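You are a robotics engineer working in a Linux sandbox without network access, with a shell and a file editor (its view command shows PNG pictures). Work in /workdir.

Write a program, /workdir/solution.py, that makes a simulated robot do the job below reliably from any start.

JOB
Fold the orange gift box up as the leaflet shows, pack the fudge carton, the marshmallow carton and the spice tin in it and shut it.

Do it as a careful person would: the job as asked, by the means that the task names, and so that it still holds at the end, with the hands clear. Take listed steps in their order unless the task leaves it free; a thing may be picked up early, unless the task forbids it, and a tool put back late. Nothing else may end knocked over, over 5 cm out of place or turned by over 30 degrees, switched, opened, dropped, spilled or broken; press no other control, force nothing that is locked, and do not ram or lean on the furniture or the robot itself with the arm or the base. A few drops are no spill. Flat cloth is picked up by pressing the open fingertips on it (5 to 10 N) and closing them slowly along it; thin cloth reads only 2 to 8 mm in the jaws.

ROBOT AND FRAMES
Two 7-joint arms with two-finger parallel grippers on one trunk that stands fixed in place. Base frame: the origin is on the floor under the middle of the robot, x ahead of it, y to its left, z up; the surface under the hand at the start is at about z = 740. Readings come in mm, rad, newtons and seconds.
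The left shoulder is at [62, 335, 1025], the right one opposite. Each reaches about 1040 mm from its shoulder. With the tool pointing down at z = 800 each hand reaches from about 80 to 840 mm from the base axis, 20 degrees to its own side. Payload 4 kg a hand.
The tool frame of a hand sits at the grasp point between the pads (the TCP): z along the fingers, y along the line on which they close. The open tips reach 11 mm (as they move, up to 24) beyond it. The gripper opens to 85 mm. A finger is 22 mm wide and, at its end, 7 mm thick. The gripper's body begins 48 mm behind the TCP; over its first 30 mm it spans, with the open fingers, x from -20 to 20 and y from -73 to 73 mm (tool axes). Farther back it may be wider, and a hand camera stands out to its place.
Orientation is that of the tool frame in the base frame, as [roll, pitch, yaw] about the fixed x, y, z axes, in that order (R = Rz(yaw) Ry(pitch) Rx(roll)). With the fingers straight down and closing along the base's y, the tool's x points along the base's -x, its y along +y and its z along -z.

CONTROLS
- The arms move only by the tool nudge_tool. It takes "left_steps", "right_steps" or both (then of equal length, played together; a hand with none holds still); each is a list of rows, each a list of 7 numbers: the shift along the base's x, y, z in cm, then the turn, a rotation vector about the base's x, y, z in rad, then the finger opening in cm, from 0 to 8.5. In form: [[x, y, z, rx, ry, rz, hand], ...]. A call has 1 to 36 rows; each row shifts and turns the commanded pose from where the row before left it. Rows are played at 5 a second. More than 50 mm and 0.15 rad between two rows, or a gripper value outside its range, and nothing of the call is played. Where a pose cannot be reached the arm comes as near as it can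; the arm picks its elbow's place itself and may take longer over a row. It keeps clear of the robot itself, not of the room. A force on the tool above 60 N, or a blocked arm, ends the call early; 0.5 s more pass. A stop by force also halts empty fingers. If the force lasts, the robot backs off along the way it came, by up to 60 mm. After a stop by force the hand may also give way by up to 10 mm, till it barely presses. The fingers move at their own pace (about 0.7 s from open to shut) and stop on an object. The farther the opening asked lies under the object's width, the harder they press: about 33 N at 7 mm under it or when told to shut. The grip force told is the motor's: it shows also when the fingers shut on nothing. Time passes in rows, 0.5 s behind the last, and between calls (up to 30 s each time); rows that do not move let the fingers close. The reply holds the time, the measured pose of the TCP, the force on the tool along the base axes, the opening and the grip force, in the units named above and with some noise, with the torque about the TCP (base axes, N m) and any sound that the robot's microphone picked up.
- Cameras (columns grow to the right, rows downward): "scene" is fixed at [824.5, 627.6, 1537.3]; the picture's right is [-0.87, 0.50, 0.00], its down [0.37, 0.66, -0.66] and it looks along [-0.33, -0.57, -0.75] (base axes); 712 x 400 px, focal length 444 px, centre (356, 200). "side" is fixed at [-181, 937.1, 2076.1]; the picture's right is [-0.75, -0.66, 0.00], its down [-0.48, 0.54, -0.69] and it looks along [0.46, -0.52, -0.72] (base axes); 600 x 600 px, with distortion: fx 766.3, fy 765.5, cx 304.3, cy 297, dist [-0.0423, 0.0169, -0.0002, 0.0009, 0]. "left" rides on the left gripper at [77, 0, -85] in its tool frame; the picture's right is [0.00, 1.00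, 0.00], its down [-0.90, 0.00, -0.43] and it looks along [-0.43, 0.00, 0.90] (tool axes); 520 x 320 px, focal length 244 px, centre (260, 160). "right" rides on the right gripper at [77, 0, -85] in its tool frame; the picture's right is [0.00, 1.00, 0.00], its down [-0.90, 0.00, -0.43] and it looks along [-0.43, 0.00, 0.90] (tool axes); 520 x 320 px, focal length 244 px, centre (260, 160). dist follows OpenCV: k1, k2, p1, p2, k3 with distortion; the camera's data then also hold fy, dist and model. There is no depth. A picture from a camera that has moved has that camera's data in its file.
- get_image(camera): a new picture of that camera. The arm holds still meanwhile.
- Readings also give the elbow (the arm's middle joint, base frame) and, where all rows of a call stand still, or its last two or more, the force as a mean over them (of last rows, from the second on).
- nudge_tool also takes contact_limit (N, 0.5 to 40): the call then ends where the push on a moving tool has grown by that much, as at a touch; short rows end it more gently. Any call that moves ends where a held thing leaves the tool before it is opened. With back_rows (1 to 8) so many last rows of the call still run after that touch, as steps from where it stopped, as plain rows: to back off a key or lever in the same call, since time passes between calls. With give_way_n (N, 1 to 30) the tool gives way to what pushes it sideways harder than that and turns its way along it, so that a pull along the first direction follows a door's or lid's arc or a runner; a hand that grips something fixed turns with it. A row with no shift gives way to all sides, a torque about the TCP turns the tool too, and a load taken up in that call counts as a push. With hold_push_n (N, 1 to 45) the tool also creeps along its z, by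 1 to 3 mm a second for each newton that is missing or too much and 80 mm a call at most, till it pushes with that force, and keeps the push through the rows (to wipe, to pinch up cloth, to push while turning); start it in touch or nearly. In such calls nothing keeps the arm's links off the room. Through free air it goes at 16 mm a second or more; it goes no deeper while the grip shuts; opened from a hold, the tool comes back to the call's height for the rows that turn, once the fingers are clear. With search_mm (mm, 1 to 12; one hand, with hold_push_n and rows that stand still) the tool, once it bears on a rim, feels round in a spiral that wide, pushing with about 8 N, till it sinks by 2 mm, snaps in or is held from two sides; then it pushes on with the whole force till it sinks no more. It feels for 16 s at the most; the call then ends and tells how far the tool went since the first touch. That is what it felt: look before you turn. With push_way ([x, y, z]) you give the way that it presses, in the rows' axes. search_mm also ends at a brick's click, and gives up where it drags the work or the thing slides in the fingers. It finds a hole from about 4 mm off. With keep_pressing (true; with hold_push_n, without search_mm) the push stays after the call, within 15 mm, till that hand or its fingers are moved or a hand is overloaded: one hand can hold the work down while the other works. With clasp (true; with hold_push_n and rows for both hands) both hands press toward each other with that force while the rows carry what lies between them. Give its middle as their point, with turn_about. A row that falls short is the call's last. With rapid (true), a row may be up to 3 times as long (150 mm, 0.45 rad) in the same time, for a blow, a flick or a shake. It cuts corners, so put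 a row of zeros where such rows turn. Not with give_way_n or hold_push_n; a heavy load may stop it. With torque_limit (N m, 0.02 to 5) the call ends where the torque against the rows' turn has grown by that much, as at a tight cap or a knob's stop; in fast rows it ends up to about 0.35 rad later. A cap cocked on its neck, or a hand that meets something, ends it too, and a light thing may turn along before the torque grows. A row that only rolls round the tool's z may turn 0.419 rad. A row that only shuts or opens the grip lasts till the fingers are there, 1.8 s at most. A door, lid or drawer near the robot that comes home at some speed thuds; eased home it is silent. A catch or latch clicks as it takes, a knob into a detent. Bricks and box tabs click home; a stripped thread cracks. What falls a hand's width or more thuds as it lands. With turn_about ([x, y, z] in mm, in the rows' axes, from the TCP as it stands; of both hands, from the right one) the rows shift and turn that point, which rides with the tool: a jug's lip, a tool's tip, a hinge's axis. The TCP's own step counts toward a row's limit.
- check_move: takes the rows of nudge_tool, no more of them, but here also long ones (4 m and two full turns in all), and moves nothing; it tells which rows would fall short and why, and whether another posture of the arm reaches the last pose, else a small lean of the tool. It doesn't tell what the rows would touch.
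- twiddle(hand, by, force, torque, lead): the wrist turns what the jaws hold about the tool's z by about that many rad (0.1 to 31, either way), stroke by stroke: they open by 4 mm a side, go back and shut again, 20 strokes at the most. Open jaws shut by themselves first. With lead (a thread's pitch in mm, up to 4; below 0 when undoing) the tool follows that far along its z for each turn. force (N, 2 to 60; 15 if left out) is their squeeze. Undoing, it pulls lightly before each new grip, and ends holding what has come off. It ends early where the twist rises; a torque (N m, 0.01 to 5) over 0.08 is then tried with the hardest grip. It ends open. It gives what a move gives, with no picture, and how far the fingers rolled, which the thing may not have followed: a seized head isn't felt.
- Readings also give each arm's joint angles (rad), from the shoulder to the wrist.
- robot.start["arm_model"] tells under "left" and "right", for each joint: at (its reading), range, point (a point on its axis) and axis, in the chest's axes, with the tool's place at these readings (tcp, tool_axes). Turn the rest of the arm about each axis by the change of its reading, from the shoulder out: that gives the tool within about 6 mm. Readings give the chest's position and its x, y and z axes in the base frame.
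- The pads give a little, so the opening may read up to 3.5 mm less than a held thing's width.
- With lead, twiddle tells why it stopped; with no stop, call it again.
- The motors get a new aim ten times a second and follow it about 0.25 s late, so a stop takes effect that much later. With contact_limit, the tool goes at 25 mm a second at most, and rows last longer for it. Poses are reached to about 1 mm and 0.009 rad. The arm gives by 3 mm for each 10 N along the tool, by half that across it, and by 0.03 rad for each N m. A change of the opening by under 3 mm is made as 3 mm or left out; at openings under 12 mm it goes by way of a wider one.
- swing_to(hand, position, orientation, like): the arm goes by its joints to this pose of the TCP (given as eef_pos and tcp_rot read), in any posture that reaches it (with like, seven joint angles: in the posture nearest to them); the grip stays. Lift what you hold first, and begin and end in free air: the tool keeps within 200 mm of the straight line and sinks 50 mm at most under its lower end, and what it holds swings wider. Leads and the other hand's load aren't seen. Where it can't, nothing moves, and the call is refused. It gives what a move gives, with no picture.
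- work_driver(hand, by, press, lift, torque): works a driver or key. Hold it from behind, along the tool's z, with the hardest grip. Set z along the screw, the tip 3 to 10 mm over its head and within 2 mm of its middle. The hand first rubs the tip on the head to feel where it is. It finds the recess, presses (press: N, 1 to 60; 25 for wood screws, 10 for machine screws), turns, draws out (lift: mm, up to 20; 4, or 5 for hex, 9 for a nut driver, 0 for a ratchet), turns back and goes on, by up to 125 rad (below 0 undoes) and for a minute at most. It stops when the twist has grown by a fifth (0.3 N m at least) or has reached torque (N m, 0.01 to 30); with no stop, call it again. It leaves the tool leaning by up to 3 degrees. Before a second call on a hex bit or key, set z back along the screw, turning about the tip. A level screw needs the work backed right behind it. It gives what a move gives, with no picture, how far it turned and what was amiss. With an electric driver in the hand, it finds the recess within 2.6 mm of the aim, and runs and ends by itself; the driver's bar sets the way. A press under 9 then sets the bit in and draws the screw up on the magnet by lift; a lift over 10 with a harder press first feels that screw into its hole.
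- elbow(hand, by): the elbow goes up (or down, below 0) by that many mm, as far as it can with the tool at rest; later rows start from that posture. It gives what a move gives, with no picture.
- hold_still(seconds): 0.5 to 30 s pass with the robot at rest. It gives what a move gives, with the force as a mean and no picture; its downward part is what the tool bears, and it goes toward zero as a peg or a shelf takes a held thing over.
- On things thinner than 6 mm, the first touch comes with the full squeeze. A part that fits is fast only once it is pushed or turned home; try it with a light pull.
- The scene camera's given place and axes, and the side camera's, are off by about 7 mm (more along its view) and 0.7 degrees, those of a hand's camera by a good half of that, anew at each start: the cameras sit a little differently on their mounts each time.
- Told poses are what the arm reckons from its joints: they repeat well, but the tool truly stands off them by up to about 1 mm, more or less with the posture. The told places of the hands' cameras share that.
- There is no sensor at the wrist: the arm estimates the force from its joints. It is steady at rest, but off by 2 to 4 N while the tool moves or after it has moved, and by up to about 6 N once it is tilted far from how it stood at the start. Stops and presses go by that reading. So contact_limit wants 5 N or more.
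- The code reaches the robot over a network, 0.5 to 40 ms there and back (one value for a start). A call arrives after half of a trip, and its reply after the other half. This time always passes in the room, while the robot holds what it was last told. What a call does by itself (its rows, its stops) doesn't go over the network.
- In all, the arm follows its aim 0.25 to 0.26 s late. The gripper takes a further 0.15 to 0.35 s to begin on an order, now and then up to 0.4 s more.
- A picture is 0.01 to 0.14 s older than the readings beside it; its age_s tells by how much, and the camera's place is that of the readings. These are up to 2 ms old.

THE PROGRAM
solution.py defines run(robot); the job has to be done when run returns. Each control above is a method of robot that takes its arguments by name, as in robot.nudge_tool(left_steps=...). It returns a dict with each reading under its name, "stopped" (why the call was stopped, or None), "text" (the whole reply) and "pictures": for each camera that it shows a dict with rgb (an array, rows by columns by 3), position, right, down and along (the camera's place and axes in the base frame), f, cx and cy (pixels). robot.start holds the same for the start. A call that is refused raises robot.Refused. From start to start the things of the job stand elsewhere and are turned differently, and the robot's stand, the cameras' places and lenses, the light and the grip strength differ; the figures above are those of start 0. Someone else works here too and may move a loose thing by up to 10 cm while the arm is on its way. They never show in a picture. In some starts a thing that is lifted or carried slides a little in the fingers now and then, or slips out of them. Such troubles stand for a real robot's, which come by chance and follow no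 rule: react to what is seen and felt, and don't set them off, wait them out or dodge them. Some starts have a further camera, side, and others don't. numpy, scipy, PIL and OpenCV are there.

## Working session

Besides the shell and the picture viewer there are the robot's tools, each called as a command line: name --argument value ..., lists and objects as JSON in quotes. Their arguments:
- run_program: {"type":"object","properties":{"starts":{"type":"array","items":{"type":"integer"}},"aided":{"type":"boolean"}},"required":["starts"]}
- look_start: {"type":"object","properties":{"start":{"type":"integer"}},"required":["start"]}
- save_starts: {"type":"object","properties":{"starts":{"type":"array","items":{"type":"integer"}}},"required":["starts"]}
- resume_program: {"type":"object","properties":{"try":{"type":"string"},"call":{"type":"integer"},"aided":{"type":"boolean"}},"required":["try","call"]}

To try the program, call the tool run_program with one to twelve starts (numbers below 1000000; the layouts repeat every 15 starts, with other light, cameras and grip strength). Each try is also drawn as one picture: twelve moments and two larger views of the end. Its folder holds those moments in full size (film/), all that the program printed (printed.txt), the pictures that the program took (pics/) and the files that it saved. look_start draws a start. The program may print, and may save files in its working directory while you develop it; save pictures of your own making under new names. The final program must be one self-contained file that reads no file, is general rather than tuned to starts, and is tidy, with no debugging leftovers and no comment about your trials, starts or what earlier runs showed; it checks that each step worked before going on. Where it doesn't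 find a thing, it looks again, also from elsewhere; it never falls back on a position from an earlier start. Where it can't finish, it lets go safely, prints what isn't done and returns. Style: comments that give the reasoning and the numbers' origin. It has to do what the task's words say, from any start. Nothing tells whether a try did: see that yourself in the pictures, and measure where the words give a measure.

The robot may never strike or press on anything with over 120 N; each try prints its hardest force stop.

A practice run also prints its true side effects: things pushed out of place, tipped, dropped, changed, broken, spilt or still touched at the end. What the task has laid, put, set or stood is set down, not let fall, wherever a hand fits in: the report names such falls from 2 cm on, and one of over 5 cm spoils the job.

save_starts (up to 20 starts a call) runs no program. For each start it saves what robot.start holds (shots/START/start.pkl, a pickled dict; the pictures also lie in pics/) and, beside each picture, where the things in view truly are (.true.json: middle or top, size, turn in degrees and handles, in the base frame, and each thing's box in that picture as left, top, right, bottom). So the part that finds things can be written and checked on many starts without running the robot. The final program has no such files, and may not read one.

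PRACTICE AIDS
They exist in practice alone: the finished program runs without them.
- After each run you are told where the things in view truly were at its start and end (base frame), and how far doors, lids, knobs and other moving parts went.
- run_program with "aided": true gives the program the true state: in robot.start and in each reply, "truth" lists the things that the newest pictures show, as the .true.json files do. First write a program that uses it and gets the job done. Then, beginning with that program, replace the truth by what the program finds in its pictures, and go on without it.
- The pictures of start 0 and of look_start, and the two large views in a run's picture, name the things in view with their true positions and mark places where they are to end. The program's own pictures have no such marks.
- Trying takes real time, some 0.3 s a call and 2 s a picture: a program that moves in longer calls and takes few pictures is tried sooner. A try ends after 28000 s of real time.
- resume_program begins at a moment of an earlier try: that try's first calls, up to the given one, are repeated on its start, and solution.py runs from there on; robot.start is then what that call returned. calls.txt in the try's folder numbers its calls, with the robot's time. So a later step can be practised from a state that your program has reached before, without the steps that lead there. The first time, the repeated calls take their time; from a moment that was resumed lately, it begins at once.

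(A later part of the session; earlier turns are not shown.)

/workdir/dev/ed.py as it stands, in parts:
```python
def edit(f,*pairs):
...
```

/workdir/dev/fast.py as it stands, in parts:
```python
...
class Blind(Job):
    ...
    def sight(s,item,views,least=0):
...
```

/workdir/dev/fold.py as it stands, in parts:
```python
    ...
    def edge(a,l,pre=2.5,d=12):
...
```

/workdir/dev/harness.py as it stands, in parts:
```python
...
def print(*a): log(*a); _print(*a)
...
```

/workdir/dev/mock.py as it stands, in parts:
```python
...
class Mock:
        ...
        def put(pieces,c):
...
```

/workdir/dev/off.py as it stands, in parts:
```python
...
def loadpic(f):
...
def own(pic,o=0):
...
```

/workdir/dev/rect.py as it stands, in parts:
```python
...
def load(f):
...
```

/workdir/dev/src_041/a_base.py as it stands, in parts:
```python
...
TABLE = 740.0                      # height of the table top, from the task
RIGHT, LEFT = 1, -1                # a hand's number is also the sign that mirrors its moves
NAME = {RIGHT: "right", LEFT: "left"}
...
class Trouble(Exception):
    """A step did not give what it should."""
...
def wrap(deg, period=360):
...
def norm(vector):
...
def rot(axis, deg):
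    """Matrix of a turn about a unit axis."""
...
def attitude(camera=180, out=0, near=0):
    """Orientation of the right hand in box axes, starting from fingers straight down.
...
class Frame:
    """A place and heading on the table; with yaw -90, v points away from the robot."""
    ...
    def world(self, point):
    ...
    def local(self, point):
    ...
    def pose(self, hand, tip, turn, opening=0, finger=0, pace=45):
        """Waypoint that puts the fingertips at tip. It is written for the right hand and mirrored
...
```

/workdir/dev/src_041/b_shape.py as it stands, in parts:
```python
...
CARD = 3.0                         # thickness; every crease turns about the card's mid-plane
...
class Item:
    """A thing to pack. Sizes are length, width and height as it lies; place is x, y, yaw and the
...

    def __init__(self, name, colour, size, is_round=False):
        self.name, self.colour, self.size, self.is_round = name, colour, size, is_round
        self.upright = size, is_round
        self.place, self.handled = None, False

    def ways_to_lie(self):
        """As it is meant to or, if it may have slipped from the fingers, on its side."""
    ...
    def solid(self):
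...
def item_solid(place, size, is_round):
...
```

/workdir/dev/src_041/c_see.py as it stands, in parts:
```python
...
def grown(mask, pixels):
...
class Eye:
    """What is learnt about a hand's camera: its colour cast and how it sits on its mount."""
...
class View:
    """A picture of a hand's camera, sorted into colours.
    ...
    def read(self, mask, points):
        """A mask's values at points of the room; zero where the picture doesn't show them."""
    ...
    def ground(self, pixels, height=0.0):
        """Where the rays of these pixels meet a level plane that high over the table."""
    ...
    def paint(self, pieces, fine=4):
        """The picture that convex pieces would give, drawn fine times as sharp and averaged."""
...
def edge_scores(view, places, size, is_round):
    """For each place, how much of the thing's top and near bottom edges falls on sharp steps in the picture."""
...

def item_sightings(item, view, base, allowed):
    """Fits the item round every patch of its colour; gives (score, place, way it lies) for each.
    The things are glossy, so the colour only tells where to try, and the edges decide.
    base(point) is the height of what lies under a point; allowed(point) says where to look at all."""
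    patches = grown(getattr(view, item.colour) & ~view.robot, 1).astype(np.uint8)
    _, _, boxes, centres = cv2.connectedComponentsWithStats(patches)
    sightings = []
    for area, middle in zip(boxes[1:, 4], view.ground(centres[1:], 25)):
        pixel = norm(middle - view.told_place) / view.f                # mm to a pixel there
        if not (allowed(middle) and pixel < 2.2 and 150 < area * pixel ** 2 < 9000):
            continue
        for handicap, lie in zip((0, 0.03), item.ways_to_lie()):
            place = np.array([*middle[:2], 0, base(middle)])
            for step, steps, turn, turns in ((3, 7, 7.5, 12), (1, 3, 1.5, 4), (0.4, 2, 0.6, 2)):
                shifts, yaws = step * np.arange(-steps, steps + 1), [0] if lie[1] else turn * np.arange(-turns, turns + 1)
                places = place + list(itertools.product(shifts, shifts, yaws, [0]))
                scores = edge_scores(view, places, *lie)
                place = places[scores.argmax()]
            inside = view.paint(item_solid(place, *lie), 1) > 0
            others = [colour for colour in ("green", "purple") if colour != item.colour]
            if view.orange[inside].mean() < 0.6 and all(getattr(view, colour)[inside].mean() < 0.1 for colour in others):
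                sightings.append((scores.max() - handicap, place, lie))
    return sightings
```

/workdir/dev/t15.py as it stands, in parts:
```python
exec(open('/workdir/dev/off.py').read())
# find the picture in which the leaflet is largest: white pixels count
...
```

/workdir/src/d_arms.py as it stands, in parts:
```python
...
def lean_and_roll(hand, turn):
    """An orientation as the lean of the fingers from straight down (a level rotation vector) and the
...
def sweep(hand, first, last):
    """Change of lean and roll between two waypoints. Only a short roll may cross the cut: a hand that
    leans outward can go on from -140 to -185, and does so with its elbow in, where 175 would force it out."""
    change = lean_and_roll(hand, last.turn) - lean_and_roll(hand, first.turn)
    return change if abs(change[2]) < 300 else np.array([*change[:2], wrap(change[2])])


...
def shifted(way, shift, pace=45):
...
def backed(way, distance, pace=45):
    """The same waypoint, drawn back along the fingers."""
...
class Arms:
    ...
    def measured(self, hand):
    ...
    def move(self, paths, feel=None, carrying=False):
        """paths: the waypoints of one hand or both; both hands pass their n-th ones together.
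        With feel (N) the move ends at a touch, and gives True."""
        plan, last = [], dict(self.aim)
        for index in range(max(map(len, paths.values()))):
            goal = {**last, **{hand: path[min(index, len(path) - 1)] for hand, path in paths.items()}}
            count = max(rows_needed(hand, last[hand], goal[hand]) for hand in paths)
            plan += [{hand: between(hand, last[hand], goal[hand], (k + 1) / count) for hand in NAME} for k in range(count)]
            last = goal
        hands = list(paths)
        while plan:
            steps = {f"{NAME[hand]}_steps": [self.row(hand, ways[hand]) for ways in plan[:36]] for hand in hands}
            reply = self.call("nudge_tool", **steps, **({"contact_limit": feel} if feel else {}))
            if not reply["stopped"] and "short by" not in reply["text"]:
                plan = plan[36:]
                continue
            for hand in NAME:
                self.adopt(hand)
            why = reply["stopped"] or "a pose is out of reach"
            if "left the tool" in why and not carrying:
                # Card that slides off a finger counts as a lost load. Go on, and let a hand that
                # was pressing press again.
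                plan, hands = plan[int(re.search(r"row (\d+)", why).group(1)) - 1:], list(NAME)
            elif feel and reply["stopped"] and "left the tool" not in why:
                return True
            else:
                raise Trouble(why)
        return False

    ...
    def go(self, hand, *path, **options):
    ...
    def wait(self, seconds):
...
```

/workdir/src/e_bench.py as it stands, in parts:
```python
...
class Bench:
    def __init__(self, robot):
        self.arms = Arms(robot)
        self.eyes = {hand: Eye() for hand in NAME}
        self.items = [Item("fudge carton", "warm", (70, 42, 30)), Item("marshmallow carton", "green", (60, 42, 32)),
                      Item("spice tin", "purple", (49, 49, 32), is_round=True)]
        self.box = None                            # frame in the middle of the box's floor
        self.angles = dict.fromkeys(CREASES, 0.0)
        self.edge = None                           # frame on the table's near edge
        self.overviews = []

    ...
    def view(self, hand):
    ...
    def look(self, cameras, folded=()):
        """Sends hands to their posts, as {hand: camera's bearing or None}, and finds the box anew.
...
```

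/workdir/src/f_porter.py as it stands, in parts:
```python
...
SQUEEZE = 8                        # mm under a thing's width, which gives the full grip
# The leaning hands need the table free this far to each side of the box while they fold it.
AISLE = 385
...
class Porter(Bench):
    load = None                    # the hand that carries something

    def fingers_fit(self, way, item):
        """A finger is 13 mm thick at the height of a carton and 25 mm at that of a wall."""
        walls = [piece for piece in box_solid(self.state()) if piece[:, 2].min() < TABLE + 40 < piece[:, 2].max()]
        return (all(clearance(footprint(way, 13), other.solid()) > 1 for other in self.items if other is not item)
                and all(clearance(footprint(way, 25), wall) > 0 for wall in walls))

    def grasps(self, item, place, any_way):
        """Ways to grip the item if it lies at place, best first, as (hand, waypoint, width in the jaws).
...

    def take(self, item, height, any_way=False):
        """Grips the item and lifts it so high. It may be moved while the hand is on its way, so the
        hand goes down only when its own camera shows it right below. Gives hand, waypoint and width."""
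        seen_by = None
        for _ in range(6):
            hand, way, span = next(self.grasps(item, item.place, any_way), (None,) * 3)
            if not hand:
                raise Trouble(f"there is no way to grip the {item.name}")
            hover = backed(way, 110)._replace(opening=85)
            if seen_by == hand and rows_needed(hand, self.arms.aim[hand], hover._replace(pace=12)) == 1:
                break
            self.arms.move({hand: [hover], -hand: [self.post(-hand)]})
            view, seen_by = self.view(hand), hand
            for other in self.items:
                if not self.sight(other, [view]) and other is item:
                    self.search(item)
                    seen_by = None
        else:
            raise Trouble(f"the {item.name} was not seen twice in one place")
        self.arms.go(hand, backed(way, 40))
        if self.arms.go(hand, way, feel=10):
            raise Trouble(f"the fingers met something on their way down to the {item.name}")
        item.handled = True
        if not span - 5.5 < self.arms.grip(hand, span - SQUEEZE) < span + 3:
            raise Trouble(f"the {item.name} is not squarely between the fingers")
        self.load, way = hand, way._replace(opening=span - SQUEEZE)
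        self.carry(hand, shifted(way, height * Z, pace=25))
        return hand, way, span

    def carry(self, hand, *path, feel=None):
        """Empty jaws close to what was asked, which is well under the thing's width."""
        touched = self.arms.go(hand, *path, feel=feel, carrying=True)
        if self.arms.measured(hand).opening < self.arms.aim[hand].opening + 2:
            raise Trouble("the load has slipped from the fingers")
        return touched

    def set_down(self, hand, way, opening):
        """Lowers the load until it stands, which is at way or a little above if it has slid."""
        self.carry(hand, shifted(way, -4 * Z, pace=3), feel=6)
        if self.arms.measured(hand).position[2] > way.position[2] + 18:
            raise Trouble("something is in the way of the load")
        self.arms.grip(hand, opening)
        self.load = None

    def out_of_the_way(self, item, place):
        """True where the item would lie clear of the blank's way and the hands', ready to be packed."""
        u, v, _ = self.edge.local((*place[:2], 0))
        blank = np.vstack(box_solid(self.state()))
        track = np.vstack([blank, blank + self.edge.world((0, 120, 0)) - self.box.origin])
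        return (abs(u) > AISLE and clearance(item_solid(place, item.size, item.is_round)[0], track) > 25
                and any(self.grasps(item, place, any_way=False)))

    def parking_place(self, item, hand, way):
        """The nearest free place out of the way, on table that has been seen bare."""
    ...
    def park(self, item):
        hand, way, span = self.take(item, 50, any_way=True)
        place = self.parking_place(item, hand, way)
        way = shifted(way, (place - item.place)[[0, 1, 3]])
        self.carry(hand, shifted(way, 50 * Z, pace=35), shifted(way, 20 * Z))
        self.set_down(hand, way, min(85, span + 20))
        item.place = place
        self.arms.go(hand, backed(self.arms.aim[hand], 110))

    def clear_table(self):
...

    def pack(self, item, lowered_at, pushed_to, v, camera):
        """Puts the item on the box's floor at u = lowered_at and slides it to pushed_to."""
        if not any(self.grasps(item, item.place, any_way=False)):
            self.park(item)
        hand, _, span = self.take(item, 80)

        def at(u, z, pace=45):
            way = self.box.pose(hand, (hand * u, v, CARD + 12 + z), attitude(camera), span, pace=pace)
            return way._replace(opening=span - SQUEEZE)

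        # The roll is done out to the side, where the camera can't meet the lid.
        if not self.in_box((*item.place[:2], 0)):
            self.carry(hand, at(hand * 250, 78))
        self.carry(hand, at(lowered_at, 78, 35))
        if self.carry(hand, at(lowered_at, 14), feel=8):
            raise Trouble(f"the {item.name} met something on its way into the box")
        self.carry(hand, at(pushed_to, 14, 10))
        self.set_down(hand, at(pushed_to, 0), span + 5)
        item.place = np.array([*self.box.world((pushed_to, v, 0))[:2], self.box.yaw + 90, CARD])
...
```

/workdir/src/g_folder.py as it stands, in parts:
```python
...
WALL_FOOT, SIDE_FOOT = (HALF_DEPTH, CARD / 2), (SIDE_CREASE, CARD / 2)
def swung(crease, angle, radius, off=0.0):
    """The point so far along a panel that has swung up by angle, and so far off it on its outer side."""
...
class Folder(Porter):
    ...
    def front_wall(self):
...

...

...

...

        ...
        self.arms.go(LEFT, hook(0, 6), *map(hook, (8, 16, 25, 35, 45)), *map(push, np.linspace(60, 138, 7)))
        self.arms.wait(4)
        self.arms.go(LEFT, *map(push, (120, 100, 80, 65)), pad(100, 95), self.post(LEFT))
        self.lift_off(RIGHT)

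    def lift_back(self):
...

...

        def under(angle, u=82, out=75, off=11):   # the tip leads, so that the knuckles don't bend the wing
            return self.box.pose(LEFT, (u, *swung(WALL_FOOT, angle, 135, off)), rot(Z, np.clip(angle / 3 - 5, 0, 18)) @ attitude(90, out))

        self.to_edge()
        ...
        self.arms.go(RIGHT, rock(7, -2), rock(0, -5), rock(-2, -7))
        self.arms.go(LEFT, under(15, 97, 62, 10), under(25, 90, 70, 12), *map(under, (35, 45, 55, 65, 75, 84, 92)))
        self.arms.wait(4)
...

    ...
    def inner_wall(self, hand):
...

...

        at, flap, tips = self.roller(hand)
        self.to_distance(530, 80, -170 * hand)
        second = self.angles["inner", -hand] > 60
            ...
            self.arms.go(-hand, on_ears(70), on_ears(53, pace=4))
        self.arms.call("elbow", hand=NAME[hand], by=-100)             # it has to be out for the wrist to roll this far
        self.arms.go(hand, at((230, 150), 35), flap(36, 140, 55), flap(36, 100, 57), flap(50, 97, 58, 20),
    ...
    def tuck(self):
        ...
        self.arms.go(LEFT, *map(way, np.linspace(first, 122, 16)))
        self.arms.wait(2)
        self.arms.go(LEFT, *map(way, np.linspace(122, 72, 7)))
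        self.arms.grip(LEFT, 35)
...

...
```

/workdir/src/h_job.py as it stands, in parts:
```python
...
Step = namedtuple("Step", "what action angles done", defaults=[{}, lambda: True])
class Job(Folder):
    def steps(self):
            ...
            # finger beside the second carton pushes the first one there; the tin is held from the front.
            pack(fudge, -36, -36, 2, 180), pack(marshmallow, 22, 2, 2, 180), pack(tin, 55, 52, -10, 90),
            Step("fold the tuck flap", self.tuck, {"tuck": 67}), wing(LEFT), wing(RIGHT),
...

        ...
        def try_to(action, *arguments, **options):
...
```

```bash
cd /workdir; cat > /tmp/e.py <<'E'
import sys; sys.path.insert(0,'/workdir/dev'); from ed import edit
edit('src/b_shape.py',
('''    def __init__(self, name, colour, size, is_round=False):
        self.name, self.colour, self.size, self.is_round = name, colour, size, is_round''',
'''    def __init__(self, name, colours, size, is_round=False):
        self.name, self.colours, self.size, self.is_round = name, colours, size, is_round'''))
edit('src/c_see.py',
('''    """Fits the item round every patch of its colour; gives''','''    """Fits the item round every patch of its colours; gives'''),
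('''    patches = grown(getattr(view, item.colour) & ~view.robot, 1).astype(np.uint8)
    _, _, boxes, centres = cv2.connectedComponentsWithStats(patches)
    sightings = []
    for area, middle in zip(boxes[1:, 4], view.ground(centres[1:], 25)):
''','''    patches, sightings = [], []
    for colour in item.colours:
        _, _, boxes, centres = cv2.connectedComponentsWithStats(grown(getattr(view, colour) & ~view.robot, 1).astype(np.uint8))
        patches += zip(boxes[1:, 4], view.ground(centres[1:], 25))
    for area, middle in patches:
'''),
('if colour != item.colour]','if colour not in item.colours]'))
edit('src/e_bench.py',
('''[Item("fudge carton", "warm", (70, 42, 30)), Item("marshmallow carton", "green", (60, 42, 32)),
                      Item("spice tin", "purple", (49, 49, 32), is_round=True)]''',
'''[Item("fudge carton", ["warm", "black"], (70, 42, 30)), Item("marshmallow carton", ["green"], (60, 42, 32)),
                      Item("spice tin", ["purple"], (49, 49, 32), is_round=True)]'''))
E
python /tmp/e.py
cat > dev/t16.py <<'E'
exec(open('/workdir/dev/off.py').read())
items=[Item("fudge carton",["warm","black"],(70,42,30))]
for d,lo,hi in (('041_start12',281,376),('041_start3',285,380),('041_start7',305,390)):
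    st=json.load(open(f'runs/{d}/state_11.json')); eyes={}
    for h,(w,m) in st['eyes'].items(): e=Eye(); e.white=np.float32(w); e.mount=np.array(m); eyes[NAME[int(h)]]=e
    box=Frame(*st['state'][:3]); edge=Frame(*st['edge'])
    for f in sorted(glob.glob(f'runs/{d}/pics/*_left.png')+glob.glob(f'runs/{d}/pics/*_right.png')):
        n=int(f.split('/')[-1][:3])
        if not (lo<=n<=hi or 3<n<22): continue
        p=loadpic(f); v=View(p,eyes[f[:-4].split('_')[-1]],own(p)); t0=time.time()
        for it in items:
            it.handled=n>100
            S=sorted(item_sightings(it,v,lambda p:3*(n>100 and abs(box.local(p)[0])<98 and abs(box.local(p)[1])<62),lambda p:abs(edge.local(p)[0])<620 and 0<edge.local(p)[1]<500),key=lambda s:-s[0])
            print(f[5:],round(time.time()-t0,1),[(round(float(s[0]),2),box.local([*s[1][:2],0])[:2].round().tolist(),round(wrap(s[1][2]-box.yaw,180)),s[2][0][1]) for s in S[:3] if s[0]>.5])
E
python dev/t16.py
```

```text
041_start12/pics/004_right.png 0.2 []
041_start12/pics/005_left.png 0.4 []
041_start12/pics/008_right.png 0.6 []
041_start12/pics/009_left.png 0.4 []
041_start12/pics/011_right.png 0.2 []
041_start12/pics/012_left.png 0.4 [(0.64, [-325.0, 123.0], 81, 42), (0.64, [-325.0, 123.0], 81, 42)]
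041_start12/pics/017_right.png 0.3 []
041_start12/pics/018_left.png 0.6 [(0.89, [-325.0, 123.0], 80, 42), (0.89, [-325.0, 123.0], 80, 42)]
041_start12/pics/021_left.png 1.4 [(0.8, [-326.0, 125.0], 80, 42), (0.8, [-325.0, 125.0], 80, 42), (0.53, [-563.0, -39.0], -9, 42)]
041_start12/pics/281_left.png 2.1 []
041_start12/pics/287_right.png 0.4 [(0.8, [-54.0, -4.0], -86, 42)]
041_start12/pics/288_left.png 0.8 []
041_start12/pics/290_left.png 0.8 []
041_start12/pics/303_left.png 2.6 []
041_start12/pics/305_right.png 1.6 []
041_start12/pics/306_left.png 1.4 [(0.78, [-43.0, 2.0], 86, 42)]
041_start12/pics/308_right.png 1.2 []
041_start12/pics/323_right.png 2.0 []
041_start12/pics/324_left.png 2.0 [(0.79, [-66.0, 3.0], -86, 42)]
041_start12/pics/326_right.png 0.8 []
041_start12/pics/329_right.png 0.4 []
041_start12/pics/330_left.png 0.4 []
041_start12/pics/332_right.png 0.0 []
041_start12/pics/333_left.png 0.0 []
041_start12/pics/336_right.png 1.6 []
041_start12/pics/337_left.png 1.4 [(0.78, [-68.0, 3.0], -89, 42), (0.7, [-76.0, 4.0], -87, 30)]
041_start12/pics/341_right.png 1.6 [(0.71, [-67.0, -19.0], -83, 42)]
041_start12/pics/342_left.png 0.9 [(0.77, [-70.0, 6.0], -89, 30), (0.76, [-61.0, 4.0], -88, 42)]
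041_start12/pics/345_right.png 1.5 [(0.53, [117.0, -113.0], 4, 42)]
041_start12/pics/352_right.png 1.3 []
041_start12/pics/353_left.png 3.1 [(0.76, [-72.0, -25.0], -86, 42), (0.66, [-83.0, -26.0], -88, 30)]
041_start12/pics/357_left.png 0.8 []
041_start12/pics/370_right.png 0.7 []
041_start12/pics/371_left.png 1.7 []
041_start12/pics/375_left.png 2.5 [(0.8, [-67.0, -22.0], -85, 42)]
041_start3/pics/005_right.png 0.0 []
041_start3/pics/006_left.png 0.4 [(0.9, [-381.0, 3.0], 56, 42), (0.9, [-381.0, 4.0], 56, 42)]
041_start3/pics/009_right.png 0.0 []
041_start3/pics/010_left.png 0.8 [(0.82, [-381.0, 3.0], 56, 42), (0.82, [-381.0, 3.0], 57, 42), (0.54, [-371.0, 18.0], 46, 42)]
041_start3/pics/012_right.png 0.7 [(0.51, [179.0, -162.0], 5, 42)]
041_start3/pics/013_left.png 0.2 []
041_start3/pics/016_right.png 1.4 []
041_start3/pics/286_left.png 2.3 []
041_start3/pics/293_right.png 0.4 [(0.82, [-35.0, 1.0], -90, 42)]
041_start3/pics/294_left.png 1.2 [(0.84, [-38.0, -0.0], -90, 42), (0.74, [-40.0, -2.0], 89, 30)]
041_start3/pics/296_left.png 1.2 []
041_start3/pics/309_left.png 1.6 [(0.79, [-47.0, 2.0], 89, 42), (0.64, [-37.0, -4.0], -89, 30)]
041_start3/pics/311_right.png 0.4 []
041_start3/pics/312_left.png 0.4 [(0.8, [-48.0, 1.0], -90, 42), (0.68, [-59.0, -2.0], -90, 30)]
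041_start3/pics/314_right.png 0.4 []
041_start3/pics/327_right.png 2.1 [(0.53, [-43.0, 2.0], 89, 42), (0.5, [-12.0, -142.0], -1, 42)]
041_start3/pics/329_right.png 2.9 [(0.58, [111.0, -161.0], -3, 42), (0.53, [109.0, -154.0], 1, 30)]
041_start3/pics/330_left.png 1.3 [(0.81, [-48.0, 1.0], -89, 42), (0.7, [-45.0, -1.0], -85, 30)]
041_start3/pics/334_left.png 0.4 [(0.83, [-48.0, 2.0], 89, 42)]
041_start3/pics/348_right.png 1.6 []
041_start3/pics/349_left.png 0.8 [(0.78, [-50.0, 1.0], 89, 42), (0.67, [-54.0, 3.0], 89, 30)]
041_start3/pics/352_left.png 0.8 [(0.79, [-51.0, 1.0], -90, 42)]
041_start3/pics/362_right.png 2.0 []
041_start3/pics/363_left.png 1.0 []
041_start3/pics/366_right.png 2.3 []
041_start3/pics/376_right.png 1.2 []
041_start3/pics/377_left.png 1.5 [(0.8, [-44.0, 18.0], -88, 42), (0.72, [-45.0, 14.0], -85, 30)]
041_start3/pics/380_right.png 1.1 []
041_start7/pics/005_right.png 0.2 []
041_start7/pics/006_left.png 0.6 [(0.9, [-188.0, -59.0], -37, 42), (0.9, [-188.0, -59.0], -37, 42), (0.53, [-622.0, -148.0], -84, 42)]
041_start7/pics/009_right.png 0.8 [(0.89, [-187.0, -61.0], -36, 42), (0.89, [-186.0, -60.0], -37, 42), (0.88, [-188.0, -60.0], -37, 42)]
041_start7/pics/010_left.png 0.5 [(0.84, [-190.0, -60.0], -36, 42), (0.84, [-190.0, -60.0], -37, 42), (0.84, [-190.0, -60.0], -36, 42)]
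041_start7/pics/012_right.png 0.0 []
041_start7/pics/013_left.png 0.3 [(0.81, [-187.0, -60.0], -36, 42)]
041_start7/pics/016_left.png 1.8 [(0.9, [-190.0, -60.0], -37, 42), (0.9, [-190.0, -60.0], -37, 42), (0.5, [-381.0, -86.0], 3, 42)]
041_start7/pics/306_left.png 3.1 []
041_start7/pics/312_right.png 1.1 []
041_start7/pics/313_left.png 1.1 [(0.88, [-47.0, -4.0], -86, 42), (0.75, [-58.0, -7.0], -88, 30)]
041_start7/pics/315_left.png 1.5 []
041_start7/pics/328_left.png 3.0 []
041_start7/pics/330_right.png 1.5 []
041_start7/pics/331_left.png 2.4 []
041_start7/pics/333_right.png 1.4 []
041_start7/pics/346_right.png 3.3 [(0.52, [256.0, -237.0], 81, 42), (0.51, [215.0, -177.0], 42, 30)]
041_start7/pics/348_right.png 2.8 []
041_start7/pics/349_left.png 1.9 [(0.86, [-57.0, 2.0], -85, 42)]
041_start7/pics/352_right.png 3.8 []
041_start7/pics/360_right.png 3.9 [(0.68, [-55.0, -25.0], -86, 30), (0.56, [-83.0, -57.0], 29, 30), (0.55, [147.0, -257.0], 83, 30)]
041_start7/pics/361_left.png 4.4 [(0.86, [-60.0, -26.0], -85, 42), (0.72, [-68.0, -26.0], -86, 30), (0.62, [-58.0, -55.0], -89, 42)]
041_start7/pics/364_left.png 1.1 []
041_start7/pics/378_right.png 1.1 []
041_start7/pics/379_left.png 1.2 [(0.78, [-48.0, -26.0], -88, 42)]
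041_start7/pics/382_left.png 1.1 [(0.86, [-58.0, -26.0], -86, 42), (0.71, [-60.0, -23.0], -82, 30)]
```

```bash
cd /workdir; cat > dev/t17.py <<'E'
exec(open('/workdir/dev/off.py').read())
T=[]
for d,f in (('041_start12','281_left'),('041_start12','303_left'),('041_start7','306_left'),('041_start7','331_left')):
    st=json.load(open(f'runs/{d}/state_11.json')); eyes={}
    for h,(w,m) in st['eyes'].items(): e=Eye(); e.white=np.float32(w); e.mount=np.array(m); eyes[NAME[int(h)]]=e
    p=loadpic(f'runs/{d}/pics/{f}.png'); v=View(p,eyes[f.split('_')[-1]],own(p,85 if f!='331_left' else 0))
    T.append(np.hstack([(v.rgb*200).clip(0,255).astype(np.uint8)[...,::-1],np.dstack([v.black*255,v.robot*120,v.orange*255]).astype(np.uint8)]))
cv2.imwrite('tmp_a.png',np.vstack(T))
E
python dev/t17.py
```

```text
(no output)
```

View /workdir/tmp_a.png

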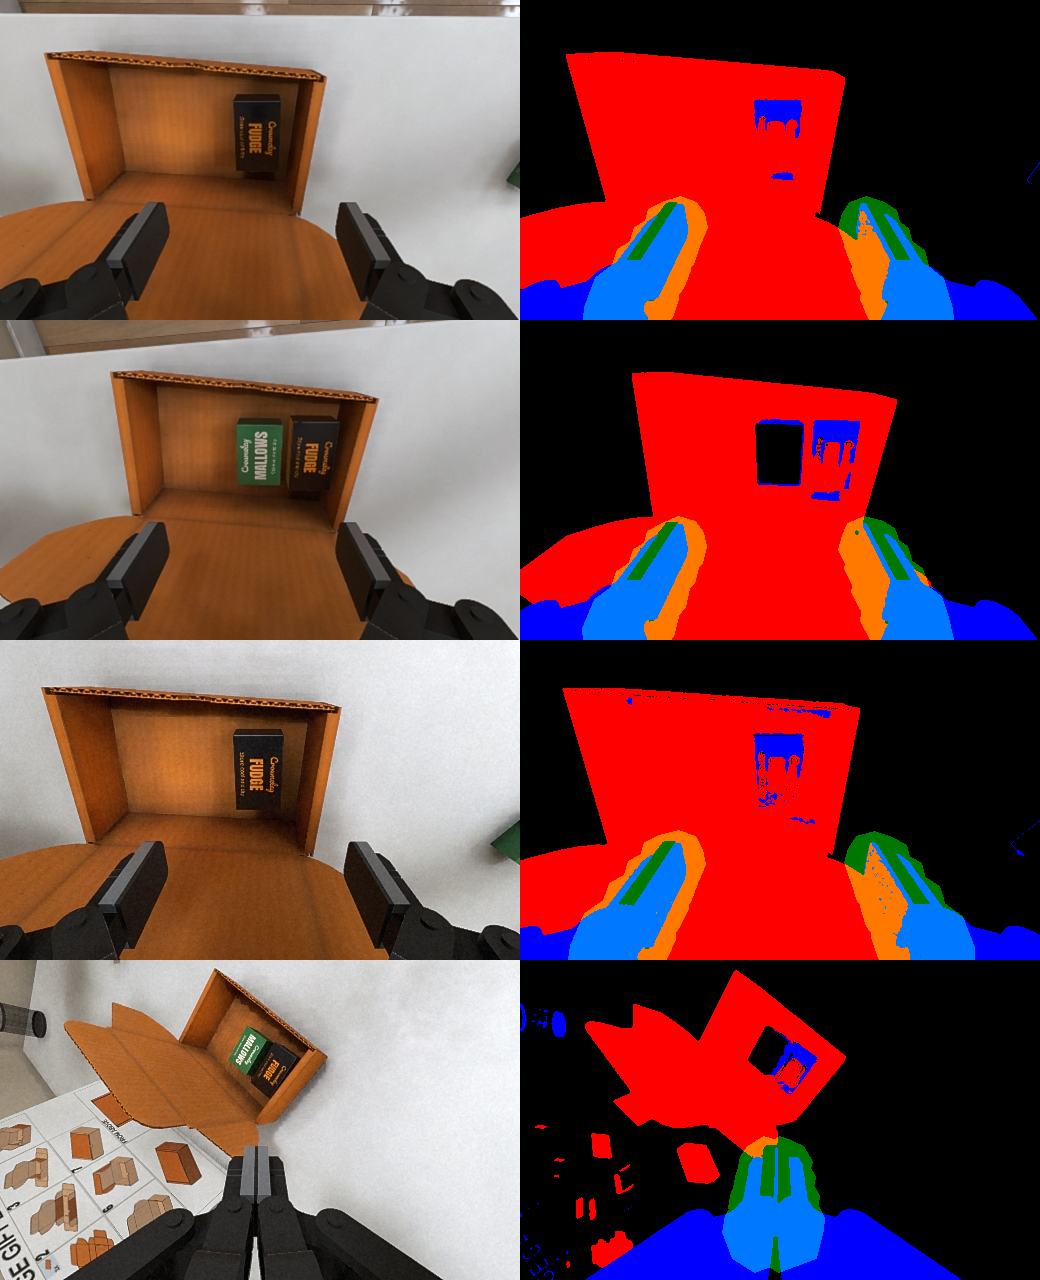

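```bash
cd /workdir; cat > /tmp/e.py <<'E'
import sys; sys.path.insert(0,'/workdir/dev'); from ed import edit
s=open('/workdir/src/c_see.py').read(); i=s.index('def item_sightings')
s=s[:i]+'''def item_sightings(item, view, base, allowed):
    """Fits the item where it is expected and round every patch of its colours; gives (score, place, way
    it lies) for each. The things are glossy, so the colour only tells where to try, and the edges decide.
    base(point) is the height of what lies under a point; allowed(point) says where to look at all."""
    def pixel(point):              # mm to a pixel there
        return norm(point - view.told_place) / view.f

    seeds, sightings = [] if item.place is None else [item.solid().mean(0)], []
    for colour in item.colours:
        _, _, boxes, centres = cv2.connectedComponentsWithStats(grown(getattr(view, colour) & ~view.robot, 1).astype(np.uint8))
        seeds += [point for area, point in zip(boxes[1:, 4], view.ground(centres[1:], 25)) if 150 < area * pixel(point) ** 2 < 9000]
    for seed, (handicap, lie) in itertools.product(seeds, zip((0, 0.03), item.ways_to_lie())):
        if not (allowed(seed) and pixel(seed) < 2.2 and view.read(~view.robot, seed)):
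            continue
        place = np.array([*seed[:2], 0, base(seed)])
        for step, steps, turn, turns in ((3, 7, 7.5, 12), (1, 3, 1.5, 4), (0.4, 2, 0.6, 2)):
            shifts, yaws = step * np.arange(-steps, steps + 1), [0] if lie[1] else turn * np.arange(-turns, turns + 1)
            places = place + list(itertools.product(shifts, shifts, yaws, [0]))
            scores = edge_scores(view, places, *lie)
            place = places[scores.argmax()]
        inside = view.paint(item_solid(place, *lie), 1) > 0
        share = {colour: (getattr(view, colour) & inside).sum() / max(inside.sum(), 1)
                 for colour in ("orange", "black", "warm", "green", "purple")}
        # Under the lid the black carton mirrors so much orange that only a little black is left of it.
        if (share["orange"] < 0.6 or share["black"] > 0.05) and max(share[colour] for colour in item.colours) > 0.03 \\
                and all(share[colour] < 0.1 for colour in ("green", "purple") if colour not in item.colours):
            sightings.append((scores.max() - handicap, place, lie))
    return sightings
'''
open('/workdir/src/c_see.py','w').write(s)
E
python /tmp/e.py; sed -i 's/it.handled=n>100/it.handled=n>100; it.place=np.array([*box.world((-42,0,0))[:2],box.yaw+90,3]) if n>100 else None/; s/if not (lo<=n<=hi or 3<n<22)/if not (lo<=n<=hi-30)/' dev/t16.py; python dev/t16.py
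```

```text
041_start12/pics/281_left.png 2.5 [(0.77, [-53.0, -3.0], -85, 42), (0.77, [-53.0, -3.0], -85, 42), (0.69, [-48.0, -10.0], -86, 30)]
041_start12/pics/287_right.png 0.8 [(0.8, [-54.0, -4.0], -86, 42), (0.8, [-54.0, -4.0], -86, 42), (0.68, [-39.0, -7.0], -85, 30)]
041_start12/pics/288_left.png 1.1 [(0.87, [-53.0, -5.0], -85, 42), (0.87, [-53.0, -4.0], -85, 42), (0.74, [-64.0, -8.0], -87, 30)]
041_start12/pics/290_left.png 0.7 []
041_start12/pics/303_left.png 3.5 [(0.77, [-54.0, 2.0], -89, 42), (0.77, [-54.0, 2.0], -89, 42), (0.59, [-56.0, -22.0], -86, 30)]
041_start12/pics/305_right.png 2.3 []
041_start12/pics/306_left.png 1.7 [(0.78, [-43.0, 2.0], 86, 42), (0.78, [-43.0, 2.0], 86, 42), (0.75, [-57.0, -3.0], 85, 30)]
041_start12/pics/308_right.png 1.1 []
041_start12/pics/323_right.png 2.4 []
041_start12/pics/324_left.png 2.7 [(0.79, [-66.0, 3.0], -86, 42), (0.79, [-66.0, 3.0], -86, 42), (0.75, [-74.0, -2.0], 90, 30)]
041_start12/pics/326_right.png 0.8 []
041_start12/pics/329_right.png 0.4 []
041_start12/pics/330_left.png 0.4 []
041_start12/pics/332_right.png 0.0 []
041_start12/pics/333_left.png 0.0 []
041_start12/pics/336_right.png 2.2 [(0.57, [-92.0, -21.0], -87, 30)]
041_start12/pics/337_left.png 1.6 [(0.78, [-68.0, 3.0], -89, 42), (0.77, [-67.0, 3.0], -90, 42), (0.7, [-76.0, 4.0], -87, 30)]
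041_start12/pics/341_right.png 1.9 [(0.8, [-35.0, -6.0], 3, 42), (0.71, [-67.0, -19.0], -83, 42), (0.68, [-45.0, -15.0], -78, 30)]
041_start12/pics/342_left.png 1.4 [(0.77, [-70.0, 6.0], -89, 30), (0.76, [-61.0, 4.0], -88, 42)]
041_start12/pics/345_right.png 2.0 [(0.53, [117.0, -113.0], 4, 42)]
041_start3/pics/286_left.png 2.7 [(0.81, [-37.0, 1.0], 89, 42), (0.81, [-37.0, 1.0], 89, 42), (0.7, [-34.0, -6.0], 89, 30)]
041_start3/pics/293_right.png 1.0 [(0.82, [-35.0, 1.0], 89, 42), (0.82, [-35.0, 1.0], -90, 42), (0.72, [-21.0, -3.0], 89, 30)]
041_start3/pics/294_left.png 1.7 [(0.84, [-38.0, -0.0], -90, 42), (0.84, [-38.0, -0.0], -90, 42), (0.74, [-40.0, -2.0], 89, 30)]
041_start3/pics/296_left.png 1.2 []
041_start3/pics/309_left.png 2.0 [(0.79, [-47.0, 2.0], 89, 42), (0.79, [-47.0, 2.0], 89, 42), (0.64, [-37.0, -4.0], -89, 30)]
041_start3/pics/311_right.png 0.8 []
041_start3/pics/312_left.png 0.8 [(0.8, [-48.0, 1.0], -90, 42), (0.8, [-48.0, 2.0], -90, 42), (0.7, [-45.0, -1.0], -82, 30)]
041_start3/pics/314_right.png 0.4 []
041_start3/pics/327_right.png 2.6 [(0.53, [-43.0, 2.0], 89, 42), (0.5, [-36.0, -8.0], -88, 30), (0.5, [-12.0, -142.0], -1, 42)]
041_start3/pics/329_right.png 3.5 [(0.58, [111.0, -161.0], -3, 42), (0.53, [109.0, -154.0], 1, 30)]
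041_start3/pics/330_left.png 1.9 [(0.81, [-48.0, 1.0], -90, 42), (0.81, [-48.0, 1.0], -89, 42), (0.7, [-45.0, -1.0], -85, 30)]
041_start3/pics/334_left.png 1.0 [(0.83, [-48.0, 2.0], 89, 42), (0.83, [-48.0, 2.0], 89, 42)]
041_start3/pics/348_right.png 2.5 []
041_start3/pics/349_left.png 1.4 [(0.78, [-50.0, 1.0], 89, 42), (0.78, [-50.0, 1.0], 89, 42), (0.67, [-54.0, 3.0], 89, 30)]
041_start7/pics/306_left.png 4.4 [(0.84, [-47.0, -2.0], -87, 42), (0.84, [-47.0, -3.0], -87, 42), (0.73, [-42.0, -8.0], -86, 30)]
041_start7/pics/312_right.png 1.6 [(0.78, [-46.0, -3.0], -89, 42), (0.78, [-46.0, -3.0], -89, 42), (0.68, [-32.0, -5.0], -87, 30)]
041_start7/pics/313_left.png 1.6 [(0.88, [-47.0, -4.0], -86, 42), (0.88, [-47.0, -4.0], -86, 42), (0.75, [-49.0, -6.0], -84, 30)]
041_start7/pics/315_left.png 1.6 []
041_start7/pics/328_left.png 3.9 [(0.82, [-51.0, 3.0], -89, 42), (0.82, [-51.0, 3.0], -89, 42), (0.71, [-44.0, -4.0], -89, 30)]
041_start7/pics/330_right.png 1.8 [(0.57, [-76.0, -34.0], -2, 42), (0.55, [-73.0, -30.0], 24, 30)]
041_start7/pics/331_left.png 2.8 [(0.86, [-51.0, 1.0], -90, 42), (0.86, [-51.0, 2.0], -89, 42), (0.77, [-64.0, -2.0], 85, 30)]
041_start7/pics/333_right.png 1.4 []
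041_start7/pics/346_right.png 4.5 [(0.52, [256.0, -237.0], 81, 42), (0.51, [215.0, -177.0], 42, 30)]
041_start7/pics/348_right.png 3.3 [(0.65, [50.0, -48.0], 2, 30)]
041_start7/pics/349_left.png 2.5 [(0.86, [-57.0, 2.0], -85, 42), (0.86, [-57.0, 2.0], -85, 42), (0.75, [-69.0, -2.0], 88, 30)]
041_start7/pics/352_right.png 4.5 []
041_start7/pics/360_right.png 3.6 [(0.68, [-55.0, -25.0], -86, 30), (0.56, [-91.0, -57.0], 26, 42), (0.56, [-83.0, -57.0], 29, 30)]
```

```bash
cd /workdir; cat > /tmp/e.py <<'E'
import sys; sys.path.insert(0,'/workdir/dev'); from ed import edit
edit('src/c_see.py',('zip((0, 0.03), item','zip((0, 0.06), item'))
edit('src/d_arms.py',
('''    """Change of lean and roll between two waypoints. Only a short roll may cross the cut: a hand that
    leans outward can go on from -140 to -185, and does so with its elbow in, where 175 would force it out."""
    change = lean_and_roll(hand, last.turn) - lean_and_roll(hand, first.turn)
    return change if abs(change[2]) < 300 else np.array([*change[:2], wrap(change[2])])
''','''    """Change of lean and roll between two waypoints. Only a short roll of a leaning hand may cross the cut:
    that can go on from -140 to -185, and does so with its elbow in, where 175 would force the elbow out."""
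    ends = [lean_and_roll(hand, way.turn) for way in (first, last)]
    change = ends[1] - ends[0]
    if abs(change[2]) > 300 and min(norm(end[:2]) for end in ends) > 25:
        change[2] = wrap(change[2])
    return change
'''))
edit('src/g_folder.py',
('''            return self.box.pose(LEFT, (u, *swung(WALL_FOOT, angle, 135, off)), rot(Z, np.clip(angle / 3 - 5, 0, 18)) @ attitude(90, out))
''','''            radius = np.interp(angle, (25, 55), (135, 100))           # nearer the lid's own crease, which is to stay straight
            return self.box.pose(LEFT, (u, *swung(WALL_FOOT, angle, radius, off)), rot(Z, np.clip(angle / 3 - 5, 0, 18)) @ attitude(90, out))
'''),
('(35, 45, 55, 65, 75, 84, 92)','(35, 45, 55, 65, 75, 84)'),
('''        self.arms.wait(2)
        self.arms.go(LEFT, *map(way, np.linspace(122''','''        self.arms.wait(4)
        self.arms.go(LEFT, *map(way, np.linspace(122'''))
s=open('/workdir/src/f_porter.py').read(); i=s.index('    def pack(self')
s=s[:i]+'''    def pack(self, item, lowered_at, pushed_to, camera):
        """Puts the item on the box's floor at u = lowered_at and slides it to pushed_to. The hand comes from
        the front and goes down 13 mm before the middle, as the upright lid leaves it no more room."""
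        def at(u, v, z, pace=45):
            way = self.box.pose(hand, (hand * u, v, CARD + 12 + z), attitude(camera), span, pace=pace)
            return way._replace(opening=span - SQUEEZE)

        if not any(self.grasps(item, item.place, any_way=False)):
            self.park(item)
        hand, _, span = self.take(item)
        for _ in range(3):
            # The roll is done out to the side, where the camera can't meet the lid.
            self.carry(hand, at(hand * 250, -45, LOW))
            self.look({-hand: None})
            self.carry(hand, at(hand * 190, -45, 80), at(lowered_at, -45, 80, 35), at(lowered_at, -13, 80, 15))
            if not self.carry(hand, at(lowered_at, -13, 14), feel=8):
                break
            self.carry(hand, at(lowered_at, -13, 80), at(lowered_at, -45, 80), at(hand * 190, -45, 80))
        else:
            raise Trouble(f"the {item.name} meets something on its way into the box")
        v = -4 if camera == 180 else -12
        self.carry(hand, at(pushed_to, v, 14, 10))
        self.set_down(hand, at(pushed_to, v, 0), span + 5)
        item.place = np.array([*self.box.world((pushed_to, v, 0))[:2], self.box.yaw + 90, CARD])
        released = self.arms.aim[hand]
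        clear = shifted(released, self.box.axes @ (0, -30, 110))
        self.arms.go(hand, shifted(released, 30 * Z, 15), shifted(released, self.box.axes @ (0, -13 - v, 60)), clear, clear._replace(opening=85))
        view = self.view(hand)
        for other in self.items:
            if not self.sight(other, [view]) and other is item:
                raise Trouble(f"the {item.name} is not seen where it was put")
'''
open('/workdir/src/f_porter.py','w').write(s)
edit('src/f_porter.py',
('''# The leaning hands''','''LOW = 45                           # how high things are carried: over one another, and no more, as they may slip
# The leaning hands'''),
('''    load = None                    # the hand that carries something''','''    load = None                    # while something is carried: the hand, where it took it, and its width'''),
('''    def take(self, item, height, any_way=False):
        """Grips the item and lifts it so high. It may be moved''','''    def take(self, item, any_way=False):
        """Grips the item and lifts it. It may be moved'''),
('''        self.load, way = hand, way._replace(opening=span - SQUEEZE)
        self.carry(hand, shifted(way, height * Z, pace=25))
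        return hand, way, span
''','''        self.load = hand, way._replace(opening=span - SQUEEZE), span
        self.carry(hand, shifted(self.load[1], LOW * Z, pace=25))
        return self.load
'''),
('''            raise Trouble("the load has slipped from the fingers")''','''            self.load = None
            raise Trouble("the load has slipped from the fingers")'''),
('''        hand, way, span = self.take(item, 50, any_way=True)
        place = self.parking_place(item, hand, way)
        way = shifted(way, (place - item.place)[[0, 1, 3]])
        self.carry(hand, shifted(way, 50 * Z, pace=35), shifted(way, 20 * Z))
        self.set_down(hand, way, min(85, span + 20))
        item.place = place
        self.arms.go(hand, backed(self.arms.aim[hand], 110))
''','''        hand, way, span = self.take(item, any_way=True)
        place = self.parking_place(item, hand, way)
        self.put(hand, shifted(way, (place - item.place)[[0, 1, 3]]), span)
        item.place = place
'''),
('''    def out_of_the_way(self''','''    def put(self, hand, way, span):
        self.carry(hand, shifted(way, LOW * Z, pace=35), shifted(way, 20 * Z))
        self.set_down(hand, way, min(85, span + 20))
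        self.arms.go(hand, backed(self.arms.aim[hand], 110))

    def put_back(self):
        """Takes what is carried over the box's walls and back to where it came from."""
        hand, way, span = self.load
        aim = self.arms.aim[hand]
        if norm(self.box.local(aim.position)[:2]) < 200:
            up = max(0, TABLE + 115 - aim.position[2]) * Z
            self.carry(hand, shifted(aim, up), shifted(aim, up + self.box.axes @ (0, -30, 0)),
                       shifted(aim, up + self.box.axes @ (hand * 250 - self.box.local(aim.position)[0], -30, 0)))
        self.put(hand, way, span)

    def out_of_the_way(self'''))
edit('src/h_job.py',
('''        for hand in NAME:
            aim = self.arms.aim[hand]
            if hand == self.load and self.arms.measured(hand).opening > aim.opening + 2:
                try_to(self.arms.go, hand, shifted(aim, (TABLE + 25 - aim.position[2]) * Z), feel=6)
''','''        if self.load:
            try_to(self.put_back)
        for hand in NAME:
'''),
('''pack(fudge, -36, -36, 2, 180), pack(marshmallow, 22, 2, 2, 180), pack(tin, 55, 52, -10, 90),''',
'''Step("slide the box to the middle", partial(self.to_distance, 520, 80, -50)),
            pack(fudge, -36, -36, 180), pack(marshmallow, 22, 2, 180), pack(tin, 55, 52, 90),'''))
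E
python /tmp/e.py; python dev/fast.py 0 1 7 8 10 4
```

```text
The box is folded, packed and shut.
The box is folded, packed and shut.
The box is folded, packed and shut.
The box is folded, packed and shut.
The box is folded, packed and shut.
The box is folded, packed and shut.
0 t 619 calls 295 14 swings []
1 t 628 calls 304 14 swings ['look/settle:l2.6']
7 t 640 calls 301 14 swings ['outer_wall/to_edge:l1.4']
8 t 613 calls 300 10 swings []
10 t 642 calls 310 14 swings []
4 t 601 calls 290 9 swings []
('lift_back', 'r') 0:j6flip 1:j6flip 7:j6flip 10:j6flip 4:j6flip
('back_wall', 'l') 0:ERR2 7:ERR2 10:ERR2
('inner_wall', 'r') 0:y598 1:y598 7:y598 8:y582 10:y598 4:y598
('look/settle', 'l') 1:j6flip
('front_wall', 'l') 1:j6flip 8:j6flip 4:j6flip
('outer_wall/to_edge', 'l') 7:j2flip 10:j2flip
('outer_wall', 'r') 7:j4lim0.08 10:j4lim0.11
('inner_wall/to_distance', 'l') 7:j2flip 10:j2flip
('inner_wall', 'l') 7:z910 10:z912
('shut', 'r') 8:j6lim0.06
```

```bash
cd /workdir; python dev/fast.py 0 t=inner_wall | head -90
```

```text
inner_wall/to_distance l [ 1.2  0.4 -0.   2.2  0.7  0.5 -0.2] [ 120.  188. 1416.]
inner_wall/to_distance r [ 0.1  0.2  0.1  1.9 -0.7  1.1  1.9] [ 159. -329. 1434.]
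inner_wall/to_distance l [ 1.3  0.5  0.1  2.3  0.8  0.3 -0.4] [ 130.  129. 1388.]
inner_wall/to_distance l [ 1.3  0.5  0.1  2.3  0.8  0.3 -0.4] [ 130.  129. 1388.]
inner_wall/to_distance l [ 0.9  0.9 -0.2  1.3  0.6  0.8  0.2] [ 260.   62. 1280.]
inner_wall/to_distance l [ 0.9  0.9 -0.2  1.3  0.6  0.8  0.2] [ 260.   62. 1280.]
inner_wall/to_distance l [ 1.   0.8 -0.2  1.3  0.5  1.   0.2] [ 232.   91. 1325.]
inner_wall/to_distance r [-0.6  0.6 -0.5  1.5 -0.4  1.3  1.9] [ 242. -452. 1384.]
inner_wall/to_distance l [-0.4  0.6 -0.9  1.5 -0.1  1.   1.3] [ 285.  427. 1367.]
inner_wall/poise r [ 0.   0.6 -0.2  1.7  0.1  0.8  1.3] [ 306. -329. 1366.]
inner_wall/poise l [-0.4  0.7 -1.   1.5 -0.   0.9  1.6] [ 292.  441. 1358.]
inner_wall/poise l [-0.4  0.7 -1.   1.5 -0.   0.9  1.6] [ 292.  441. 1358.]
inner_wall r [ 0.   0.7 -0.2  1.7  0.1  0.7  1.3] [ 329. -326. 1348.]
inner_wall l [-0.5  1.8 -1.6  1.7  1.2  0.6  2.2] [422. 529. 943.]
inner_wall r [ 0.   0.7 -0.1  1.7  0.1  0.7  1.3] [ 333. -326. 1345.]
inner_wall l [ 0.3  1.3 -1.2  1.   1.2  1.4  1.9] [ 448.  211. 1134.]
inner_wall r [ 0.   0.6 -0.2  1.6  0.1  0.9  1.3] [ 286. -332. 1380.]
inner_wall l [ 0.3  1.3 -1.2  1.   1.2  1.4  1.9] [ 448.  211. 1134.]
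inner_wall/look r [ 0.1  0.5  0.5  1.5 -0.8  1.5 -1.8] [ 278. -322. 1385.]
inner_wall r [ 0.2  0.9  0.3  1.9 -1.4  1.3 -1.9] [ 394. -272. 1274.]
inner_wall l [ 0.3  1.3 -1.2  1.   1.2  1.4  1.9] [ 448.  211. 1134.]
inner_wall r [ 0.2  1.   0.3  1.9 -1.5  1.3 -1.9] [ 403. -273. 1262.]
inner_wall r [ 0.   0.8  0.4  1.9 -1.2  1.4 -2. ] [ 368. -324. 1312.]
inner_wall/unpinch l [ 0.3  1.3 -1.2  1.   1.2  1.4  1.9] [ 448.  211. 1134.]
inner_wall/unpinch l [ 0.3  1.2 -1.3  0.9  1.1  1.6  1.9] [ 430.  208. 1184.]
inner_wall/to_distance l [ 0.8  1.  -0.1  0.9  0.1  1.2  0.6] [ 292.   75. 1266.]
inner_wall/to_distance r [-0.4  0.5 -0.2  1.5 -0.5  1.3  2. ] [ 247. -421. 1390.]
inner_wall/to_distance l [ 0.8  1.  -0.1  1.   0.1  1.1  0.6] [ 302.   64. 1244.]
inner_wall/to_distance l [ 0.8  1.  -0.1  1.   0.1  1.1  0.6] [ 302.   64. 1244.]
inner_wall/to_distance l [ 0.3  0.6 -0.2  1.9  0.2  0.6  1. ] [ 303.  268. 1362.]
inner_wall/to_distance l [ 0.3  0.6 -0.2  1.9  0.2  0.6  1. ] [ 303.  268. 1362.]
inner_wall/to_distance l [ 0.2  0.5 -0.2  1.8  0.1  0.9  1.1] [ 249.  289. 1399.]
inner_wall/to_distance r [-0.1  0.5 -0.3  1.5 -0.5  1.   1.6] [ 259. -346. 1395.]
inner_wall/to_distance l [-0.5  0.5 -0.4  1.5 -0.4  1.3  1.9] [ 243.  444. 1386.]
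inner_wall/pinch_wall r [-0.1  0.5 -0.4  1.5 -0.5  1.   1.9] [ 262. -356. 1393.]
inner_wall/pinch_wall l [-0.2  0.7 -0.5  1.6  0.4  0.9  2.7] [ 313.  379. 1357.]
inner_wall/pinch_wall r [-0.1  0.5 -0.4  1.5 -0.5  1.   1.9] [ 262. -356. 1393.]
inner_wall/pinch_wall l [-0.1  0.8 -0.4  1.7  0.4  0.7  2.6] [ 356.  374. 1321.]
inner_wall/pinch_wall l [-0.1  0.8 -0.4  1.7  0.4  0.7  2.6] [ 356.  374. 1321.]
inner_wall r [-0.5  1.7 -1.5  1.7  1.1  0.5  2.3] [ 427. -531.  982.]
inner_wall r [ 0.4  1.3 -1.   1.   1.   1.3  1.9] [ 437. -201. 1161.]
inner_wall/unpinch l [-0.1  0.8 -0.4  1.7  0.4  0.7  2.6] [ 356.  374. 1321.]
inner_wall/unpinch l [-0.2  0.6 -0.5  1.6  0.3  1.   2.7] [ 305.  380. 1363.]
inner_wall r [ 0.4  1.3 -1.   1.   1.   1.3  1.9] [ 437. -201. 1161.]
inner_wall/look l [ 0.1  0.5  0.4  1.5 -0.7  1.4 -1. ] [ 269.  325. 1390.]
inner_wall/look l [ 0.1  0.5  0.6  1.5 -0.8  1.5 -1.8] [ 279.  318. 1384.]
inner_wall l [ 0.2  0.9  0.4  1.9 -1.4  1.3 -1.9] [ 394.  266. 1272.]
inner_wall r [ 0.4  1.3 -1.   1.   1.   1.3  1.9] [ 437. -201. 1161.]
inner_wall l [ 0.2  1.   0.4  1.9 -1.5  1.3 -1.9] [ 403.  267. 1260.]
inner_wall l [ 0.1  0.8  0.5  1.9 -1.2  1.4 -2. ] [ 369.  319. 1310.]
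inner_wall/unpinch r [ 0.4  1.3 -1.   1.   1.   1.3  1.9] [ 437. -201. 1161.]
inner_wall/unpinch r [ 0.4  1.1 -1.1  0.9  0.9  1.5  2. ] [ 417. -202. 1207.]
The box is folded, packed and shut.
0 t 619 calls 295 14 swings []
('lift_back', 'r') 0:j6flip
('back_wall', 'l') 0:ERR2
('inner_wall', 'r') 0:y598
```

```bash
cd /workdir; cp src/g_folder.py /tmp/g.bak; for p in "530 210 -100" "570 170 -100" "570 210 -100" "570 210 -50" "600 200 -100"; do set -- $p; sed "s/self.to_distance(530, 80, -170 \* hand)/self.to_distance($1, 80, -$2 * hand)/; s/by=-100)/by=$3)/" /tmp/g.bak > src/g_folder.py; echo "== $p"; python dev/fast.py 0 8 7| grep -v "^The\|lift_back\|front_wall\|back_wall\|outer_wall\|shut"; done; cp /tmp/g.bak src/g_folder.py
```

```text
== 530 210 -100
0 t 621 calls 295 14 swings []
8 t 615 calls 300 10 swings []
('inner_wall', 'r') 0:y568 7:y568
('inner_wall/to_distance', 'l') 7:j2flip
('inner_wall', 'l') 7:z920
== 570 170 -100
0 t 619 calls 295 14 swings []
8 t 613 calls 300 10 swings []
('inner_wall', 'r') 0:y582 8:y582 7:y595
('inner_wall', 'l') 0:z920 7:z909
('inner_wall/to_distance', 'l') 7:j2flip
== 570 210 -100
0 t 621 calls 295 14 swings []
8 t 615 calls 300 10 swings []
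('inner_wall', 'l') 0:z927 7:z918
('inner_wall/to_distance', 'l') 7:j2flip
('inner_wall', 'r') 7:y565
== 570 210 -50
0 t 618 calls 294 13 swings []
8 t 615 calls 300 10 swings []
('look/settle', 'r') 0:y570 7:y571
('wing', 'r') 0:y581 7:y581
('inner_wall/to_distance', 'l') 7:j2flip
== 600 200 -100
0 t 621 calls 295 14 swings []
8 t 615 calls 300 10 swings []
('inner_wall', 'l') 0:z921 7:z915
('inner_wall/to_distance', 'l') 7:j2flip
('inner_wall', 'r') 7:y573
```

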